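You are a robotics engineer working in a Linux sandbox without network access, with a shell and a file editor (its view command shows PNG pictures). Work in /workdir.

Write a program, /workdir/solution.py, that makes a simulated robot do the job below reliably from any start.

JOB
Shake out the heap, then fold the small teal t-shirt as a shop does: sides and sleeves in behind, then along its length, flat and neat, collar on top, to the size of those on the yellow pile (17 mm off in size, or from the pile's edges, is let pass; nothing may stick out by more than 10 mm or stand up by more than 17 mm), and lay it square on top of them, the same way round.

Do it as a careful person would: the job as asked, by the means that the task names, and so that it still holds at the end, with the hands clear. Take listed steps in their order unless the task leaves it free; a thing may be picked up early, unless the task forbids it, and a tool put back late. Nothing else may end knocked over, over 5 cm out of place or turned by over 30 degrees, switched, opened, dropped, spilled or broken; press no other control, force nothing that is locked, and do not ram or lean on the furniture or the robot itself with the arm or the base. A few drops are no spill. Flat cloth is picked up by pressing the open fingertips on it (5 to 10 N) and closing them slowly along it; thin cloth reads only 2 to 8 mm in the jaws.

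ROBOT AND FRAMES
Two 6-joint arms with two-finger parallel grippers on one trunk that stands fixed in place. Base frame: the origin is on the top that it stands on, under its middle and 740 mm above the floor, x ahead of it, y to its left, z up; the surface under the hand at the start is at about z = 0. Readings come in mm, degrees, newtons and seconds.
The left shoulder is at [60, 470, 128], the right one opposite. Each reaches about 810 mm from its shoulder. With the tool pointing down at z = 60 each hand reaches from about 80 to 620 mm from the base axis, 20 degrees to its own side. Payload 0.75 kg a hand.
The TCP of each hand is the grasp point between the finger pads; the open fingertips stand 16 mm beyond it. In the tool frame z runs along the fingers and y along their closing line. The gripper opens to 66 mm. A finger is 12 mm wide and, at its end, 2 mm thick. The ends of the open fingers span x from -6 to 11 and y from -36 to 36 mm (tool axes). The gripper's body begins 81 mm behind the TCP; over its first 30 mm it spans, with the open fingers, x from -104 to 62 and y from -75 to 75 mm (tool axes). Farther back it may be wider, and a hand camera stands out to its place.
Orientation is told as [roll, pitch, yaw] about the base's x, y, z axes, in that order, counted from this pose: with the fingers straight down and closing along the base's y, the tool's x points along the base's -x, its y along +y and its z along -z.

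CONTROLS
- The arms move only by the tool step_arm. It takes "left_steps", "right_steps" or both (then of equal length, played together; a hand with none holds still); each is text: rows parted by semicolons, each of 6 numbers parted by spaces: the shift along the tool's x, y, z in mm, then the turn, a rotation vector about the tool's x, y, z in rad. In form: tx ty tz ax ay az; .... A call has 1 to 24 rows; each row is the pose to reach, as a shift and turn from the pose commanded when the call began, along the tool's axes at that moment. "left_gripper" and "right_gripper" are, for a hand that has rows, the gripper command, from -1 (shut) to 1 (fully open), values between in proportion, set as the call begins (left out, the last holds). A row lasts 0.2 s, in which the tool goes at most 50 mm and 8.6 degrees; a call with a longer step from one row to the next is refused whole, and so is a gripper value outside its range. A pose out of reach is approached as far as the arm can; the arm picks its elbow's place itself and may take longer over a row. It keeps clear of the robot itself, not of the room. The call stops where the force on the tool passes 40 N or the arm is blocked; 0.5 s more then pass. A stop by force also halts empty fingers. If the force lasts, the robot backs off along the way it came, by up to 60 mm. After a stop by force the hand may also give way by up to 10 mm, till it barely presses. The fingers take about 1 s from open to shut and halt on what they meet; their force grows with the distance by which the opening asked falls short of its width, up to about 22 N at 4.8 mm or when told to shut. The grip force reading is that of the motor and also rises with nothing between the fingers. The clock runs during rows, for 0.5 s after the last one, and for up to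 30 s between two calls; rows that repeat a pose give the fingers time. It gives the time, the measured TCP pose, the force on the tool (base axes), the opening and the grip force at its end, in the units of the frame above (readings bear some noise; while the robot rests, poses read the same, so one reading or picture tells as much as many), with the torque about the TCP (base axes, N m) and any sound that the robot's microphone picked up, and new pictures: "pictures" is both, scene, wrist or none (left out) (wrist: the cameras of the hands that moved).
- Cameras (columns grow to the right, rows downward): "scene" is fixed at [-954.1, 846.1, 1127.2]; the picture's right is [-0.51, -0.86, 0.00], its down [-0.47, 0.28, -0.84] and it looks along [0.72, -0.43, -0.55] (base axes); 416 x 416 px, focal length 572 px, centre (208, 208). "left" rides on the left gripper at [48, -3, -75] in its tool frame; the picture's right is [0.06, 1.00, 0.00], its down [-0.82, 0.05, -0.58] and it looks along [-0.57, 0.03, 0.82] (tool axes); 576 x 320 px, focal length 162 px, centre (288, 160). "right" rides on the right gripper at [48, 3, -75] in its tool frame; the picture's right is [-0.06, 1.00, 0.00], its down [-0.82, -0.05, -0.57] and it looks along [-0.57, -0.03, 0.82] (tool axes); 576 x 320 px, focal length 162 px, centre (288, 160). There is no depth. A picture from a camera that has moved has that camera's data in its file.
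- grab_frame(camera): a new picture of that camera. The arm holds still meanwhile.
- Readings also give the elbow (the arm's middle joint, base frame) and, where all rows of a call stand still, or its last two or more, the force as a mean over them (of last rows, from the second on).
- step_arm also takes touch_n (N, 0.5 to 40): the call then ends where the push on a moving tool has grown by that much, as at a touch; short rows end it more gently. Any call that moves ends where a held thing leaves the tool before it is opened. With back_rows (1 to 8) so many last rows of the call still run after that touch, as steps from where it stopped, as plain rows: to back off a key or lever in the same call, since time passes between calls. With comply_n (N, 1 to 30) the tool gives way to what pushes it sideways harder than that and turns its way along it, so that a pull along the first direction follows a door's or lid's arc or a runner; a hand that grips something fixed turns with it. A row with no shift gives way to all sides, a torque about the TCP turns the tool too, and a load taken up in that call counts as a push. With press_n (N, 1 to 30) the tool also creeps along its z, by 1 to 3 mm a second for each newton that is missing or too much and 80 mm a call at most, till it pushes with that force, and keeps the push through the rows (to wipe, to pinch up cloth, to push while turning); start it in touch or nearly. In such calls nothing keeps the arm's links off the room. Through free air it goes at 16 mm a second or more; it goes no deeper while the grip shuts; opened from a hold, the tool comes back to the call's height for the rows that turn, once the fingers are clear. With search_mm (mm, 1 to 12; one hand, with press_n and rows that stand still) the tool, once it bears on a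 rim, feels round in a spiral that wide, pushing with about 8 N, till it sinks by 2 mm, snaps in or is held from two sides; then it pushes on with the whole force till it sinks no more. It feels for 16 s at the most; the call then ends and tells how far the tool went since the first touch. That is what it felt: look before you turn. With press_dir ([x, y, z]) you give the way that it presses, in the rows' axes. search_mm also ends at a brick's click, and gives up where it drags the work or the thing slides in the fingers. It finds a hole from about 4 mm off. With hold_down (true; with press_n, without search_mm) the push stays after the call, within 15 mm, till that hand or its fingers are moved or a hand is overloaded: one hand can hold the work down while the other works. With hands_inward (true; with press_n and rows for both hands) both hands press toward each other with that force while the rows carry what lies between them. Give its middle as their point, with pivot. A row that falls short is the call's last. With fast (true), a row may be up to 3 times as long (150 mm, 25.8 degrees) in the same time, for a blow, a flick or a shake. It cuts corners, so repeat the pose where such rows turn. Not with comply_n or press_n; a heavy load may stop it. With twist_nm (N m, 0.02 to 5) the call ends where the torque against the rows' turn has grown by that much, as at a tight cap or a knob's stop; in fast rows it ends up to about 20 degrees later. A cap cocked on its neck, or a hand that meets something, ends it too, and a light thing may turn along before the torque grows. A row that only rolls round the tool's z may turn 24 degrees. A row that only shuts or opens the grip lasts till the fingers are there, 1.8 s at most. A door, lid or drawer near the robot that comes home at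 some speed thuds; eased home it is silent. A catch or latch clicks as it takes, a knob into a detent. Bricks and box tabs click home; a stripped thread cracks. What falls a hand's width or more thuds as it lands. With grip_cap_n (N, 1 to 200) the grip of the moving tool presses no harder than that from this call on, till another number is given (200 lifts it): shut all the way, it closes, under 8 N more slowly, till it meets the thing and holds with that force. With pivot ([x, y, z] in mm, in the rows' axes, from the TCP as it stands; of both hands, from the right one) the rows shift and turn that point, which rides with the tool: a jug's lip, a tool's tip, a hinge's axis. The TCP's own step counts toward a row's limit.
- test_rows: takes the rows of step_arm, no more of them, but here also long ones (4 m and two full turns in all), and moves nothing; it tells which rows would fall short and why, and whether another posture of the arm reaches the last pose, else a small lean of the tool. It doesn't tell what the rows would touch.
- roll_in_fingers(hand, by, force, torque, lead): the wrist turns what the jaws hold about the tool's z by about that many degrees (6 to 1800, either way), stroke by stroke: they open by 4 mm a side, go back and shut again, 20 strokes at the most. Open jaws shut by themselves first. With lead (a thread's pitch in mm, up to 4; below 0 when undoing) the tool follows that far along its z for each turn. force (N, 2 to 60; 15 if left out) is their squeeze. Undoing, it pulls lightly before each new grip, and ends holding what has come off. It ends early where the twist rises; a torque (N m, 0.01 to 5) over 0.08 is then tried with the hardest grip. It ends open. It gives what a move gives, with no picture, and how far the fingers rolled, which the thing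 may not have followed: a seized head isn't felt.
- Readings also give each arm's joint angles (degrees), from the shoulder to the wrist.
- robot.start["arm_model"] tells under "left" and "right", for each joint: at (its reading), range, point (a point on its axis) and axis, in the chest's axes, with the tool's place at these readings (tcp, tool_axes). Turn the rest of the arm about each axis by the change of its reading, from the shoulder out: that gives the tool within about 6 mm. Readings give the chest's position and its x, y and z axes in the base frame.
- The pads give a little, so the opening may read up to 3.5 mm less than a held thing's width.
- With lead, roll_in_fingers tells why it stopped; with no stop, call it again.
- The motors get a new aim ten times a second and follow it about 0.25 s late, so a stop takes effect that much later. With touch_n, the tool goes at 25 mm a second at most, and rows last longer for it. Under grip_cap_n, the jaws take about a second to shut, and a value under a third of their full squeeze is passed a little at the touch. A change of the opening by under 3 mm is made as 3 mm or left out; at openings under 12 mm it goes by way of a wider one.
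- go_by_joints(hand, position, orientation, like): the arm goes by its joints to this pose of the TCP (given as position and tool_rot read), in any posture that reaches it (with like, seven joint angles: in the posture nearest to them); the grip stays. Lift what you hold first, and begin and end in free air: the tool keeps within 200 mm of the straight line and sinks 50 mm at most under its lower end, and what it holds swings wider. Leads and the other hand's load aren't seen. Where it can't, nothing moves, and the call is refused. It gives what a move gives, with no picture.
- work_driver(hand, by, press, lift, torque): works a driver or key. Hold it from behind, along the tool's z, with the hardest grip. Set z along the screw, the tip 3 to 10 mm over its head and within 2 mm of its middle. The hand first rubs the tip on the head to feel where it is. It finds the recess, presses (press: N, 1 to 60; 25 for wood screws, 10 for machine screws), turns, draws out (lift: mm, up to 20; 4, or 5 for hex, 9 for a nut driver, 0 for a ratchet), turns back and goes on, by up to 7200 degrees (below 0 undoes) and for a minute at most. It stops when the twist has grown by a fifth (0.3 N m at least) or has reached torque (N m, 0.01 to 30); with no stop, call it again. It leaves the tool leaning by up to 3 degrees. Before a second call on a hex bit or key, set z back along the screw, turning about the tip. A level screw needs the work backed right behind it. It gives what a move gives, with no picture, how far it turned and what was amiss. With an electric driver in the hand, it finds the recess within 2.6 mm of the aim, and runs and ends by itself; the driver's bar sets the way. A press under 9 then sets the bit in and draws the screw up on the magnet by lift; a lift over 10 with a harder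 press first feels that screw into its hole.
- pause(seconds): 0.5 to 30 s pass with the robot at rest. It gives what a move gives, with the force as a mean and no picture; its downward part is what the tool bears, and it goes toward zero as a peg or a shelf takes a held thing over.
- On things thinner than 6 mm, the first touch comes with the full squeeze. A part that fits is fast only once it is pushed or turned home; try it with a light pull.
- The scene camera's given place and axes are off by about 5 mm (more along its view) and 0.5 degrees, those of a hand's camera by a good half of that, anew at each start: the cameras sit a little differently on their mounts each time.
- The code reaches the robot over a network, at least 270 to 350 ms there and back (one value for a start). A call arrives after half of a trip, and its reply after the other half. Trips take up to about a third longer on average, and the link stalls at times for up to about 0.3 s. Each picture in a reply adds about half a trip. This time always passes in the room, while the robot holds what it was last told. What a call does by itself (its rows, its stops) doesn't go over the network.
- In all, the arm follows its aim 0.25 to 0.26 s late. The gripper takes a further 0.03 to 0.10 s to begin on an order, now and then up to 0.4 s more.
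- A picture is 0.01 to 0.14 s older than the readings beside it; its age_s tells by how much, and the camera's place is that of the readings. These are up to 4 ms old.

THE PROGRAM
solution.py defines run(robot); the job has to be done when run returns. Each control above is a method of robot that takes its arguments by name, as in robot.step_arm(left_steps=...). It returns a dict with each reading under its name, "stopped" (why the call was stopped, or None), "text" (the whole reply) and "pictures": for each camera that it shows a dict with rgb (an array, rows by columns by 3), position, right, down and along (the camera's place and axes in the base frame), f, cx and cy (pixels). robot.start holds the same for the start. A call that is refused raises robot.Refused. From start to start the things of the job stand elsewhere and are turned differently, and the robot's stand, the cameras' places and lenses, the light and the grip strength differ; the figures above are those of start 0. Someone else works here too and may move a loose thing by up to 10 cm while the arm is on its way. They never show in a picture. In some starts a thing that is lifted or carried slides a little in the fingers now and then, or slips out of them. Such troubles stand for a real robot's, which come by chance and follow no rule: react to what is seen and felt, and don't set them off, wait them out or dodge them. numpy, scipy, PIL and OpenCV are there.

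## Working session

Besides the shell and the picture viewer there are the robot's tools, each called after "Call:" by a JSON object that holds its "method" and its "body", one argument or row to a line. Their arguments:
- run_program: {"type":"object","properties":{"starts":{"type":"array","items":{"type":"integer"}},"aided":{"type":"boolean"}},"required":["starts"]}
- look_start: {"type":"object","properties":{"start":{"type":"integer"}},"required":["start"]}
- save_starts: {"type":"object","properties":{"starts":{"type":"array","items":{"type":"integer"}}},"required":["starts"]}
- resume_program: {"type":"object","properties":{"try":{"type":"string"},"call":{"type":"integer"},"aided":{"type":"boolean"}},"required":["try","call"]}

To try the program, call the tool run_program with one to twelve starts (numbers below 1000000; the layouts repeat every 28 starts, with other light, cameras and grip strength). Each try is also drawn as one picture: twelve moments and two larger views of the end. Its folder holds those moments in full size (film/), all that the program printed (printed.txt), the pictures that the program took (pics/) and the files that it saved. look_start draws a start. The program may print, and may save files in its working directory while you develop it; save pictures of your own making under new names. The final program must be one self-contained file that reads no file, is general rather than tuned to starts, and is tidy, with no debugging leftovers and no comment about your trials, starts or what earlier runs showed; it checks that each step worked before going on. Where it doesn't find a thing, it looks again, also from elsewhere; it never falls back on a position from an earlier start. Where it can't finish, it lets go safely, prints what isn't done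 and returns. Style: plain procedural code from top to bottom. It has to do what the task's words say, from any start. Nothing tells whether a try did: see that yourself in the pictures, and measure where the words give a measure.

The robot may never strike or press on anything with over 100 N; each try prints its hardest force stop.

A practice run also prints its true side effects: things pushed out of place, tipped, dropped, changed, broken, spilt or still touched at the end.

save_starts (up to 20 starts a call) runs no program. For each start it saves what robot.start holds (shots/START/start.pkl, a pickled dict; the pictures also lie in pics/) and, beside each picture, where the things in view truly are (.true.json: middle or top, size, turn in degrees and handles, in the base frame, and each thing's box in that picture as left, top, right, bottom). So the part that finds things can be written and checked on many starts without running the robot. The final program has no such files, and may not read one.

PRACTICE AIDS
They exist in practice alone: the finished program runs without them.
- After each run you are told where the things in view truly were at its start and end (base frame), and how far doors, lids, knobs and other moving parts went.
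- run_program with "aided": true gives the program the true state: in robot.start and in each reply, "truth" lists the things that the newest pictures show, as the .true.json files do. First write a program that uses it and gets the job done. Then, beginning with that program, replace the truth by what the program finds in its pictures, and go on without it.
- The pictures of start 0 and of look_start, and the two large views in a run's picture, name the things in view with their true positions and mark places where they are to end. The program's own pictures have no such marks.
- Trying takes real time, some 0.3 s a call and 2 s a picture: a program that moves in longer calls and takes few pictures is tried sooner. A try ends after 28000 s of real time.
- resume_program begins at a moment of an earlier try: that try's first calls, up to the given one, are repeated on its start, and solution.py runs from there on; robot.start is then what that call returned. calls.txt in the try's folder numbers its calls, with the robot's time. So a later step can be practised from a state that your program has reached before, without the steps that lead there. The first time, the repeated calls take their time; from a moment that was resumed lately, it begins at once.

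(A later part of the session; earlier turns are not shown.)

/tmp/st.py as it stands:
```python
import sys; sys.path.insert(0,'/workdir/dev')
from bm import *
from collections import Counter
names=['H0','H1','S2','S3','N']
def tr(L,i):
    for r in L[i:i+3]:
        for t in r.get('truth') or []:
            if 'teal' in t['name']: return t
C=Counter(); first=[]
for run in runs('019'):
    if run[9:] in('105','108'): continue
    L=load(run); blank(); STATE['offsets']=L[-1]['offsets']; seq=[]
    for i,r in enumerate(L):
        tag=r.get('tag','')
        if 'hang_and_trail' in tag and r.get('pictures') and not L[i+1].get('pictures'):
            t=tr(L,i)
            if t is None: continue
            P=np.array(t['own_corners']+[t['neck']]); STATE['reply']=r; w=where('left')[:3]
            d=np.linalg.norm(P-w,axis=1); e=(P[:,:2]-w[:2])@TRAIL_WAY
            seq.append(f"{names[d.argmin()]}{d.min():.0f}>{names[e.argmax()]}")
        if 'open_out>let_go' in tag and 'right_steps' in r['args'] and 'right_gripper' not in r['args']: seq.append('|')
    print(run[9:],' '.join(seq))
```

Call:
{"method": "run_program", "body": {
  "starts": [148,149,150,151,152,153,154,155,156,157,158,159],
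  "aided": true
}}

```text
start 148: the program ran to its end; ended at 453 s after 191 calls; force stops 0; side effects: none; picture: runs/035_start148/film.png
truly, at the start (base frame, mm): small teal t-shirt middle [140.0, 148.0, 37.0], its own corners (two of the hem, then the upper outer ends) [[147.0, 81.0, 1.0], [138.0, 139.0, 2.0], [247.0, 182.0, 1.0], [66.0, 93.0, 1.0]], the middle of its top edge [163.0, 191.0, 7.0], 18% lying open; folded yellow t-shirt middle [151.0, -251.0, 39.0], turned -109.0 degrees; washing basket middle [325.0, 495.0, 45.0], turned 179.0 degrees; folded yellow t-shirt middle [149.0, -245.0, 18.0], turned -112.0 degrees; right ironing board middle [150.0, -247.0, 4.0], turned -110.0 degrees
truly, at the end (base frame, mm): small teal t-shirt middle [139.0, -249.0, 62.0], its own corners (two of the hem, then the upper outer ends) [[187.0, -271.0, 55.0], [209.0, -300.0, 59.0], [134.0, -234.0, 55.0], [178.0, -223.0, 59.0]], the middle of its top edge [255.0, -298.0, 52.0], 31% lying open; washing basket middle [325.0, 495.0, 45.0], turned 179.0 degrees; folded yellow t-shirt middle [151.0, -250.0, 39.0], turned -109.0 degrees; folded yellow t-shirt middle [149.0, -245.0, 18.0], turned -111.0 degrees; right ironing board middle [150.0, -247.0, 4.0], turned -110.0 degrees

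start 149: the program ran to its end; ended at 615 s after 253 calls; force stops 0; side effects: child shirt is still touched; picture: runs/035_start149/film.png
truly, at the start (base frame, mm): small teal t-shirt middle [140.0, 148.0, 37.0], its own corners (two of the hem, then the upper outer ends) [[147.0, 81.0, 1.0], [138.0, 139.0, 2.0], [247.0, 182.0, 1.0], [66.0, 93.0, 1.0]], the middle of its top edge [163.0, 191.0, 7.0], 18% lying open; folded yellow t-shirt middle [128.0, -250.0, 39.0], turned -99.0 degrees; folded yellow t-shirt middle [126.0, -251.0, 18.0], turned -102.0 degrees; right ironing board middle [126.0, -246.0, 4.0], turned -100.0 degrees
truly, at the end (base frame, mm): small teal t-shirt middle [308.0, 121.0, 39.0], its own corners (two of the hem, then the upper outer ends) [[261.0, 63.0, 2.0], [494.0, 9.0, 3.0], [404.0, -7.0, 1.0], [171.0, 264.0, 166.0]], the middle of its top edge [254.0, 178.0, 2.0], 33% lying open; folded yellow t-shirt middle [128.0, -250.0, 39.0], turned -99.0 degrees; folded yellow t-shirt middle [126.0, -251.0, 18.0], turned -102.0 degrees; right ironing board middle [126.0, -246.0, 4.0], turned -100.0 degrees

start 150: the program ran to its end; ended at 414 s after 168 calls; force stops 0; side effects: none; picture: runs/035_start150/film.png
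truly, at the start (base frame, mm): small teal t-shirt middle [170.0, 132.0, 37.0], its own corners (two of the hem, then the upper outer ends) [[163.0, 199.0, 1.0], [172.0, 141.0, 2.0], [63.0, 98.0, 1.0], [244.0, 187.0, 1.0]], the middle of its top edge [147.0, 89.0, 7.0], 18% lying open; washing basket middle [363.0, 459.0, 45.0], turned -166.0 degrees; folded yellow t-shirt middle [130.0, -244.0, 39.0], turned -95.0 degrees; folded yellow t-shirt middle [129.0, -245.0, 18.0], turned -97.0 degrees; right ironing board middle [128.0, -241.0, 4.0], turned -96.0 degrees
truly, at the end (base frame, mm): small teal t-shirt middle [110.0, -247.0, 63.0], its own corners (two of the hem, then the upper outer ends) [[172.0, -262.0, 66.0], [188.0, -268.0, 64.0], [126.0, -228.0, 59.0], [133.0, -199.0, 66.0]], the middle of its top edge [228.0, -257.0, 52.0], 29% lying open; washing basket middle [363.0, 459.0, 45.0], turned -166.0 degrees; folded yellow t-shirt middle [129.0, -244.0, 39.0], turned -95.0 degrees; folded yellow t-shirt middle [128.0, -245.0, 18.0], turned -97.0 degrees; right ironing board middle [128.0, -241.0, 4.0], turned -96.0 degrees

start 151: the program ran to its end; ended at 631 s after 263 calls; force stops 0; side effects: none; picture: runs/035_start151/film.png
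truly, at the start (base frame, mm): small teal t-shirt middle [170.0, 132.0, 37.0], its own corners (two of the hem, then the upper outer ends) [[163.0, 199.0, 1.0], [172.0, 141.0, 2.0], [63.0, 98.0, 1.0], [244.0, 187.0, 1.0]], the middle of its top edge [147.0, 89.0, 7.0], 18% lying open; washing basket middle [340.0, 458.0, 45.0], turned 158.0 degrees; folded yellow t-shirt middle [152.0, -234.0, 39.0], turned -103.0 degrees; folded yellow t-shirt middle [150.0, -233.0, 18.0], turned -105.0 degrees; right ironing board middle [150.0, -230.0, 4.0], turned -104.0 degrees
truly, at the end (base frame, mm): small teal t-shirt middle [130.0, -237.0, 64.0], its own corners (two of the hem, then the upper outer ends) [[210.0, -245.0, 64.0], [207.0, -267.0, 60.0], [89.0, -259.0, 67.0], [107.0, -180.0, 64.0]], the middle of its top edge [250.0, -256.0, 54.0], 28% lying open; folded yellow t-shirt middle [151.0, -234.0, 39.0], turned -103.0 degrees; folded yellow t-shirt middle [150.0, -233.0, 18.0], turned -105.0 degrees; right ironing board middle [149.0, -231.0, 4.0], turned -104.0 degrees

start 152: the program ran to its end; ended at 629 s after 270 calls; force stops 0; side effects: none; picture: runs/035_start152/film.png
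truly, at the start (base frame, mm): small teal t-shirt middle [190.0, 198.0, 37.0], its own corners (two of the hem, then the upper outer ends) [[197.0, 131.0, 1.0], [188.0, 189.0, 2.0], [297.0, 232.0, 1.0], [116.0, 143.0, 1.0]], the middle of its top edge [213.0, 241.0, 7.0], 18% lying open; folded yellow t-shirt middle [189.0, -228.0, 39.0], turned -106.0 degrees; folded yellow t-shirt middle [187.0, -225.0, 18.0], turned -108.0 degrees; washing basket middle [328.0, 516.0, 45.0], turned 170.0 degrees; right ironing board middle [187.0, -225.0, 4.0], turned -107.0 degrees
truly, at the end (base frame, mm): small teal t-shirt middle [316.0, 116.0, 33.0], its own corners (two of the hem, then the upper outer ends) [[300.0, 140.0, 1.0], [264.0, 99.0, 1.0], [325.0, 108.0, 21.0], [333.0, 138.0, 51.0]], the middle of its top edge [339.0, 96.0, 10.0], 16% lying open; folded yellow t-shirt middle [190.0, -227.0, 39.0], turned -106.0 degrees; folded yellow t-shirt middle [194.0, -224.0, 18.0], turned -110.0 degrees; washing basket middle [328.0, 516.0, 45.0], turned 170.0 degrees; right ironing board middle [201.0, -228.0, 4.0], turned -110.0 degrees

start 153: the program ran to its end; ended at 454 s after 197 calls; force stops 0; side effects: none; picture: runs/035_start153/film.png
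truly, at the start (base frame, mm): small teal t-shirt middle [190.0, 198.0, 37.0], its own corners (two of the hem, then the upper outer ends) [[197.0, 131.0, 1.0], [188.0, 189.0, 2.0], [297.0, 232.0, 1.0], [116.0, 143.0, 1.0]], the middle of its top edge [213.0, 241.0, 7.0], 18% lying open; washing basket middle [380.0, 491.0, 45.0], turned -179.0 degrees; folded yellow t-shirt middle [184.0, -202.0, 39.0], turned -93.0 degrees; folded yellow t-shirt middle [182.0, -202.0, 18.0], turned -96.0 degrees; right ironing board middle [181.0, -199.0, 4.0], turned -95.0 degrees
truly, at the end (base frame, mm): small teal t-shirt middle [168.0, -202.0, 62.0], its own corners (two of the hem, then the upper outer ends) [[234.0, -216.0, 62.0], [246.0, -225.0, 61.0], [209.0, -172.0, 70.0], [175.0, -143.0, 59.0]], the middle of its top edge [281.0, -197.0, 51.0], 28% lying open; washing basket middle [380.0, 491.0, 45.0], turned -179.0 degrees; folded yellow t-shirt middle [183.0, -202.0, 39.0], turned -93.0 degrees; folded yellow t-shirt middle [182.0, -202.0, 18.0], turned -96.0 degrees; right ironing board middle [181.0, -199.0, 4.0], turned -95.0 degrees

start 154: the program ran to its end; ended at 380 s after 166 calls; force stops 1, the hardest at 40 N; side effects: none; picture: runs/035_start154/film.png
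truly, at the start (base frame, mm): small teal t-shirt middle [220.0, 182.0, 37.0], its own corners (two of the hem, then the upper outer ends) [[213.0, 249.0, 1.0], [222.0, 191.0, 2.0], [113.0, 148.0, 1.0], [294.0, 237.0, 1.0]], the middle of its top edge [197.0, 139.0, 7.0], 18% lying open; washing basket middle [360.0, 511.0, 45.0], turned 173.0 degrees; folded yellow t-shirt middle [161.0, -192.0, 39.0], turned -91.0 degrees; folded yellow t-shirt middle [160.0, -190.0, 18.0], turned -93.0 degrees; right ironing board middle [159.0, -189.0, 4.0], turned -92.0 degrees
truly, at the end (base frame, mm): small teal t-shirt middle [140.0, -184.0, 63.0], its own corners (two of the hem, then the upper outer ends) [[198.0, -184.0, 64.0], [220.0, -188.0, 64.0], [125.0, -188.0, 60.0], [154.0, -135.0, 59.0]], the middle of its top edge [266.0, -181.0, 51.0], 30% lying open; washing basket middle [360.0, 511.0, 45.0], turned 173.0 degrees; folded yellow t-shirt middle [158.0, -192.0, 39.0], turned -90.0 degrees; folded yellow t-shirt middle [158.0, -190.0, 18.0], turned -93.0 degrees; right ironing board middle [159.0, -189.0, 4.0], turned -92.0 degrees

start 155: the program ran to its end; ended at 611 s after 244 calls; force stops 0; side effects: none; picture: runs/035_start155/film.png
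truly, at the start (base frame, mm): small teal t-shirt middle [140.0, 148.0, 37.0], its own corners (two of the hem, then the upper outer ends) [[147.0, 81.0, 1.0], [138.0, 139.0, 2.0], [247.0, 182.0, 1.0], [66.0, 93.0, 1.0]], the middle of its top edge [163.0, 191.0, 7.0], 18% lying open; washing basket middle [322.0, 439.0, 45.0], turned -178.0 degrees; folded yellow t-shirt middle [81.0, -216.0, 39.0], turned -93.0 degrees
truly, at the end (base frame, mm): small teal t-shirt middle [340.0, 68.0, 5.0], its own corners (two of the hem, then the upper outer ends) [[593.0, 149.0, 10.0], [509.0, -140.0, 9.0], [160.0, -111.0, 21.0], [273.0, 282.0, 10.0]], the middle of its top edge [173.0, 135.0, 2.0], 89% lying open; folded yellow t-shirt middle [81.0, -216.0, 39.0], turned -93.0 degrees; folded yellow t-shirt middle [79.0, -215.0, 18.0], turned -95.0 degrees; right ironing board middle [78.0, -212.0, 4.0], turned -94.0 degrees; washing basket middle [322.0, 439.0, 45.0], turned -178.0 degrees

start 156: the program ran to its end; ended at 527 s after 223 calls; force stops 0; side effects: none; picture: runs/035_start156/film.png
truly, at the start (base frame, mm): small teal t-shirt middle [170.0, 132.0, 37.0], its own corners (two of the hem, then the upper outer ends) [[163.0, 199.0, 1.0], [172.0, 141.0, 2.0], [63.0, 98.0, 1.0], [244.0, 187.0, 1.0]], the middle of its top edge [147.0, 89.0, 7.0], 18% lying open; washing basket middle [331.0, 469.0, 45.0], turned -170.0 degrees; folded yellow t-shirt middle [115.0, -235.0, 39.0], turned -85.0 degrees
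truly, at the end (base frame, mm): small teal t-shirt middle [103.0, -233.0, 62.0], its own corners (two of the hem, then the upper outer ends) [[166.0, -231.0, 55.0], [176.0, -240.0, 56.0], [131.0, -195.0, 68.0], [104.0, -151.0, 54.0]], the middle of its top edge [232.0, -230.0, 46.0], 28% lying open; washing basket middle [331.0, 469.0, 45.0], turned -170.0 degrees; folded yellow t-shirt middle [102.0, -236.0, 39.0], turned -83.0 degrees; folded yellow t-shirt middle [110.0, -229.0, 18.0], turned -87.0 degrees; right ironing board middle [112.0, -233.0, 4.0], turned -87.0 degrees

start 157: the program ran to its end; ended at 616 s after 248 calls; force stops 0; side effects: none; picture: runs/035_start157/film.png
truly, at the start (base frame, mm): small teal t-shirt middle [140.0, 198.0, 37.0], its own corners (two of the hem, then the upper outer ends) [[147.0, 131.0, 1.0], [138.0, 189.0, 2.0], [247.0, 232.0, 1.0], [66.0, 143.0, 1.0]], the middle of its top edge [163.0, 241.0, 7.0], 18% lying open; washing basket middle [362.0, 511.0, 45.0], turned 171.0 degrees; folded yellow t-shirt middle [138.0, -254.0, 39.0], turned -98.0 degrees; folded yellow t-shirt middle [136.0, -257.0, 18.0], turned -100.0 degrees; right ironing board middle [135.0, -251.0, 4.0], turned -99.0 degrees
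truly, at the end (base frame, mm): small teal t-shirt middle [130.0, -260.0, 62.0], its own corners (two of the hem, then the upper outer ends) [[194.0, -270.0, 58.0], [204.0, -291.0, 58.0], [174.0, -218.0, 65.0], [160.0, -281.0, 63.0]], the middle of its top edge [240.0, -289.0, 52.0], 28% lying open; folded yellow t-shirt middle [135.0, -254.0, 39.0], turned -97.0 degrees; folded yellow t-shirt middle [134.0, -257.0, 18.0], turned -100.0 degrees; washing basket middle [362.0, 511.0, 45.0], turned 171.0 degrees; right ironing board middle [135.0, -251.0, 4.0], turned -99.0 degrees

start 158: the program ran to its end; ended at 492 s after 210 calls; force stops 0; side effects: none; picture: runs/035_start158/film.png
truly, at the start (base frame, mm): small teal t-shirt middle [190.0, 198.0, 37.0], its own corners (two of the hem, then the upper outer ends) [[197.0, 131.0, 1.0], [188.0, 189.0, 2.0], [297.0, 232.0, 1.0], [116.0, 143.0, 1.0]], the middle of its top edge [213.0, 241.0, 7.0], 18% lying open; washing basket middle [416.0, 521.0, 45.0], turned 166.0 degrees; folded yellow t-shirt middle [174.0, -232.0, 39.0], turned -104.0 degrees; folded yellow t-shirt middle [173.0, -230.0, 18.0], turned -107.0 degrees; right ironing board middle [172.0, -228.0, 4.0], turned -106.0 degrees
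truly, at the end (base frame, mm): small teal t-shirt middle [157.0, -230.0, 64.0], its own corners (two of the hem, then the upper outer ends) [[223.0, -251.0, 58.0], [231.0, -269.0, 65.0], [178.0, -272.0, 66.0], [145.0, -182.0, 64.0]], the middle of its top edge [273.0, -243.0, 52.0], 29% lying open; folded yellow t-shirt middle [174.0, -232.0, 39.0], turned -104.0 degrees; washing basket middle [416.0, 521.0, 45.0], turned 166.0 degrees; folded yellow t-shirt middle [173.0, -230.0, 18.0], turned -107.0 degrees; right ironing board middle [172.0, -228.0, 4.0], turned -106.0 degrees

start 159: the program ran to its end; ended at 609 s after 265 calls; force stops 0; side effects: none; picture: runs/035_start159/film.png
truly, at the start (base frame, mm): small teal t-shirt middle [190.0, 198.0, 37.0], its own corners (two of the hem, then the upper outer ends) [[197.0, 131.0, 1.0], [188.0, 189.0, 2.0], [297.0, 232.0, 1.0], [116.0, 143.0, 1.0]], the middle of its top edge [213.0, 241.0, 7.0], 18% lying open; washing basket middle [403.0, 508.0, 45.0], turned 163.0 degrees; folded yellow t-shirt middle [201.0, -246.0, 39.0], turned -101.0 degrees; folded yellow t-shirt middle [200.0, -246.0, 18.0], turned -103.0 degrees; right ironing board middle [199.0, -242.0, 4.0], turned -102.0 degrees
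truly, at the end (base frame, mm): small teal t-shirt middle [447.0, 50.0, 9.0], its own corners (two of the hem, then the upper outer ends) [[577.0, 294.0, 23.0], [330.0, 215.0, 2.0], [389.0, -149.0, 1.0], [320.0, 62.0, 10.0]], the middle of its top edge [492.0, -130.0, 21.0], 54% lying open; washing basket middle [403.0, 508.0, 45.0], turned 163.0 degrees
```

```bash
cd /workdir; for s in $(seq 148 159); do echo "== $s"; grep -E "^(READY|SETBACK|MISSED|right|left|strip|folded|laid|tucked|UNFIN|CAP|Trace|length)|STOP" runs/035_start$s/trace.txt | cut -c1-220; done
```

```text
== 148
length 486.6
READY [140.6, 129.3, -19.7]
right [-85, -93, -92, -92, -91, -90, -88, -86, -87, -80, -77]
left hem 80.0 [108, 164, 199, 167, 132, 114, 94, 86, 83, 77, 83]
left sleeve 81.6 astray [27.8, -9.5]
left [91, 92, 90, 91, 92, 91, 90, 86, 94, 81, 82]
right [-83, -93, -92, -92, -91, -90, -87, -84, -87, -80, -75]
strip [354.6, 53.4, -19.1] [435.3, 184.0]
folded [223.4, 191.0] print 6940.0
laid [6.0, -5.3] -0.2 [221.9, 196.1] pile [213.9, 169.2] corners [[10.4, 7.6], [9.6, -19.3], [1.6, -18.3], [2.4, 8.6]]
== 149
length 353.9
length 405.1
length 475.2
READY [151.0, 136.4, -20.2]
right [-90, -94, -90, -89, -86, -85, -81, -84, -81, -76, -73]
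left hem 85.8 [112, 162, 213, 198, 142, 131, 114, 101, 94, 88, 83]
left sleeve 81.9 astray [21.5, -10.7]
left [84, 79, 78, 81, 80, 83, 84, 99, 96, 87, 83]
right [-87, -94, -90, -89, -88, -83, -79, -80, -77, -72, -68]
strip [362.0, 58.6, -17.4] [433.1, 171.7]
MISSED left
strip [365.6, 58.2, -16.1] [424.5, 175.3]
MISSED left
strip [371.3, 58.4, -15.9] [414.2, 176.0]
MISSED left
SETBACK the fingers kept missing the cloth
length 457.9
length 467.9
CAP
== 150
length 495.4
READY [139.7, 118.2, -18.3]
right [-91, -91, -90, -87, -87, -85, -81, -81, -81, -73, -71]
left hem 84.7 [109, 164, 208, 210, 176, 121, 100, 93, 89, 85, 85]
left sleeve 84.1 astray [33.9, -15.5]
left [98, 96, 90, 90, 92, 90, 88, 100, 89, 87, 85]
right [-85, -89, -90, -87, -87, -86, -81, -79, -81, -71, -67]
strip [358.5, 48.4, -18.3] [430.2, 180.2]
folded [217.2, 191.6] print 7416.0
laid [-5.0, -7.7] 0.9 [212.7, 191.8] pile [215.7, 173.7] corners [[-8.0, 2.9], [-5.1, -15.2], [-2.0, -18.4], [-4.9, -0.3]]
== 151
length 496.4
length 511.0
READY [151.8, 129.5, -20.2]
MISSED right
right [-87, -82, -83, -82, -72, -82, -78, -80, -80, -70, -65]
left hem 87.1 [139, 189, 190, 185, 153, 129, 109, 106, 94, 87, 88]
left sleeve 91.5 astray [8.0, -8.1]
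left [81, 95, 96, 97, 100, 100, 99, 97, 105, 90, 86]
right [-87, -82, -83, -82, -82, -79, -76, -77, -76, -67, -63]
strip [361.0, 62.3, -18.6] [426.7, 181.9]
folded [219.2, 187.9] print 6124.0
CAP
== 152
length 354.6
length 378.7
length 486.6
length 511.7
READY [153.0, 135.2, -20.5]
right [-94, -94, -91, -90, -90, -89, -86, -86, -86, -83, -77]
left hem 80.0 [133, 182, 187, 180, 134, 116, 96, 92, 87, 83, 81]
left sleeve 80.6 astray [8.1, -9.7]
left [92, 94, 98, 98, 100, 99, 96, 92, 86, 84, 79]
right [-94, -94, -91, -90, -89, -87, -87, -86, -86, -83, -77]
strip [365.8, 59.6, -20.4] [433.6, 189.4]
folded [218.6, 190.6] print 7444.0
laid [-2.4, 4.7] 3.6 [205.4, 197.9] pile [217.2, 173.1] corners [[-14.8, 23.4], [-2.2, -1.0], [10.0, -14.0], [-2.5, 10.4]]
SETBACK the folded shirt is not of the pile's size
CAP
== 153
MISSED left
SETBACK the fingers caught no cloth
length 488.0
READY [145.3, 174.7, -22.1]
right [-97, -95, -93, -91, -90, -89, -86, -86, -85, -78, -74]
left hem 81.7 [115, 169, 215, 217, 181, 121, 101, 99, 91, 88, 81]
left sleeve 80.6 astray [38.9, -15.9]
left [89, 90, 81, 83, 86, 86, 86, 91, 91, 81, 79]
right [-93, -94, -93, -90, -90, -87, -86, -84, -83, -78, -74]
strip [356.8, 88.3, -21.1] [428.8, 178.2]
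MISSED left
strip [359.0, 85.1, -21.4] [415.6, 178.0]
folded [215.7, 185.8] print 7816.0
laid [-6.3, -2.7] 1.7 [212.3, 186.0] pile [218.7, 174.4] corners [[-12.2, 6.2], [-6.8, -5.4], [-0.3, -11.6], [-5.7, 0.0]]
== 154
length 474.7
READY [154.5, 161.6, -21.6]
right [-91, -98, -88, -85, -86, -84, -83, -90, -88, -76, -71]
left hem 80.0 [113, 167, 212, 201, 166, 110, 102, 85, 82, 78, 85]
left sleeve 81.6 astray [28.7, -8.4]
left [89, 89, 87, 89, 91, 91, 87, 87, 84, 80, 76]
right [-90, -98, -87, -83, -86, -84, -83, -89, -88, -77, -71]
strip [368.4, 77.3, -21.6] [435.6, 178.4]
[104] do_job>fold_and_stack>retried>fold_length>pinch>nip t=249.2 real=1906 l:[207, 215, 10, 22, -17, 49] F[-2, 0, 1] o50.3 g0 r:[146, 88, 14, 16, -11, 11] F[0, 0, 3] o49.3 g0 STOP stopped in row 3 (left hand): the force
folded [215.3, 187.5] print 6368.0
laid [-5.1, 5.0] 3.9 [221.4, 191.2] pile [217.8, 174.7] corners [[-10.1, 20.5], [3.0, 4.5], [-0.1, -10.6], [-13.1, 5.4]]
== 155
length 419.7
length 476.1
length 483.4
length 490.3
MISSED right
SETBACK the fingers caught no cloth
length 506.6
length 501.6
length 486.8
CAP
== 156
length 481.8
length 486.2
READY [153.8, 139.4, -20.8]
right [-95, -94, -91, -91, -89, -86, -82, -85, -83, -73, -67]
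left hem 84.0 [122, 171, 186, 187, 125, 109, 98, 101, 97, 92, 89]
left sleeve 80.8 astray [48.4, -34.7]
left [77, 77, 74, 70, 67, 68, 68, 70, 67, 64, 62]
right [-96, -96, -93, -91, -90, -87, -84, -85, -83, -73, -67]
strip [366.2, 48.8, -19.9] [438.9, 163.0]
folded [223.6, 180.7] print 7520.0
laid [2.9, -1.3] 2.6 [220.9, 173.8] pile [214.2, 171.4] corners [[2.1, 4.8], [10.1, 2.7], [3.7, -7.4], [-4.3, -5.3]]
== 157
length 340.8
length 312.6
length 425.9
length 447.3
length 420.4
length 524.1
READY [149.1, 135.8, -18.8]
right [-82, -80, -82, -81, -79, -79, -81, -80, -78, -75, -73]
left hem 87.4 [115, 183, 221, 212, 187, 126, 112, 104, 93, 87, 87]
left sleeve 94.7 astray [28.5, -8.1]
left [104, 102, 98, 96, 99, 101, 102, 97, 93, 87, 81]
right [-80, -78, -80, -79, -79, -77, -78, -76, -74, -72, -69]
strip [369.9, 72.3, -19.2] [432.1, 180.6]
MISSED left
strip [361.1, 72.4, -18.4] [422.8, 184.4]
folded [212.2, 192.4] print 7280.0
CAP
== 158
length 477.0
READY [157.2, 152.9, -22.0]
right [-109, -102, -89, -86, -86, -83, -79, -79, -74, -69, -63]
left hem 93.6 [123, 179, 186, 193, 136, 110, 101, 99, 97, 93, 95]
left sleeve 79.0 astray [18.0, -16.3]
left [80, 80, 74, 80, 89, 90, 94, 98, 97, 94, 90]
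right [-109, -102, -89, -86, -85, -82, -79, -79, -74, -70, -65]
strip [365.5, 72.5, -18.2] [418.6, 174.6]
folded [216.4, 196.9] print 5344.0
laid [-4.8, -3.1] 1.6 [212.5, 196.0] pile [218.5, 174.1] corners [[-10.5, 10.8], [-5.1, -11.1], [1.0, -17.0], [-4.4, 4.9]]
== 159
length 312.5
length 293.6
length 492.0
READY [152.4, 137.9, -21.6]
right [-92, -92, -90, -88, -86, -86, -82, -81, -84, -77, -71]
left hem 82.1 [115, 177, 221, 196, 133, 115, 95, 95, 87, 80, 80]
left sleeve 81.6 astray [24.7, -8.2]
left [83, 83, 84, 87, 89, 91, 91, 91, 87, 83, 83]
right [-92, -92, -90, -88, -88, -86, -82, -83, -84, -75, -71]
strip [361.1, 56.7, -21.0] [434.7, 178.0]
folded [214.4, 195.0] print 7936.0
laid [-3.0, 2.7] 4.2 [195.5, 195.1] pile [218.7, 175.8] corners [[-22.0, 19.2], [-7.8, 0.4], [15.9, -13.9], [1.7, 5.0]]
SETBACK the folded shirt is not of the pile's size
length 273.9
length 502.6
CAP
```

```bash
cd /workdir/dev; python pk.py 035_start148,035_start150,035_start151,035_start153; cp ../v/a.png ../v/b.png; python pk.py 035_start154,035_start156,035_start157,035_start158
```

```text
(no output)
```

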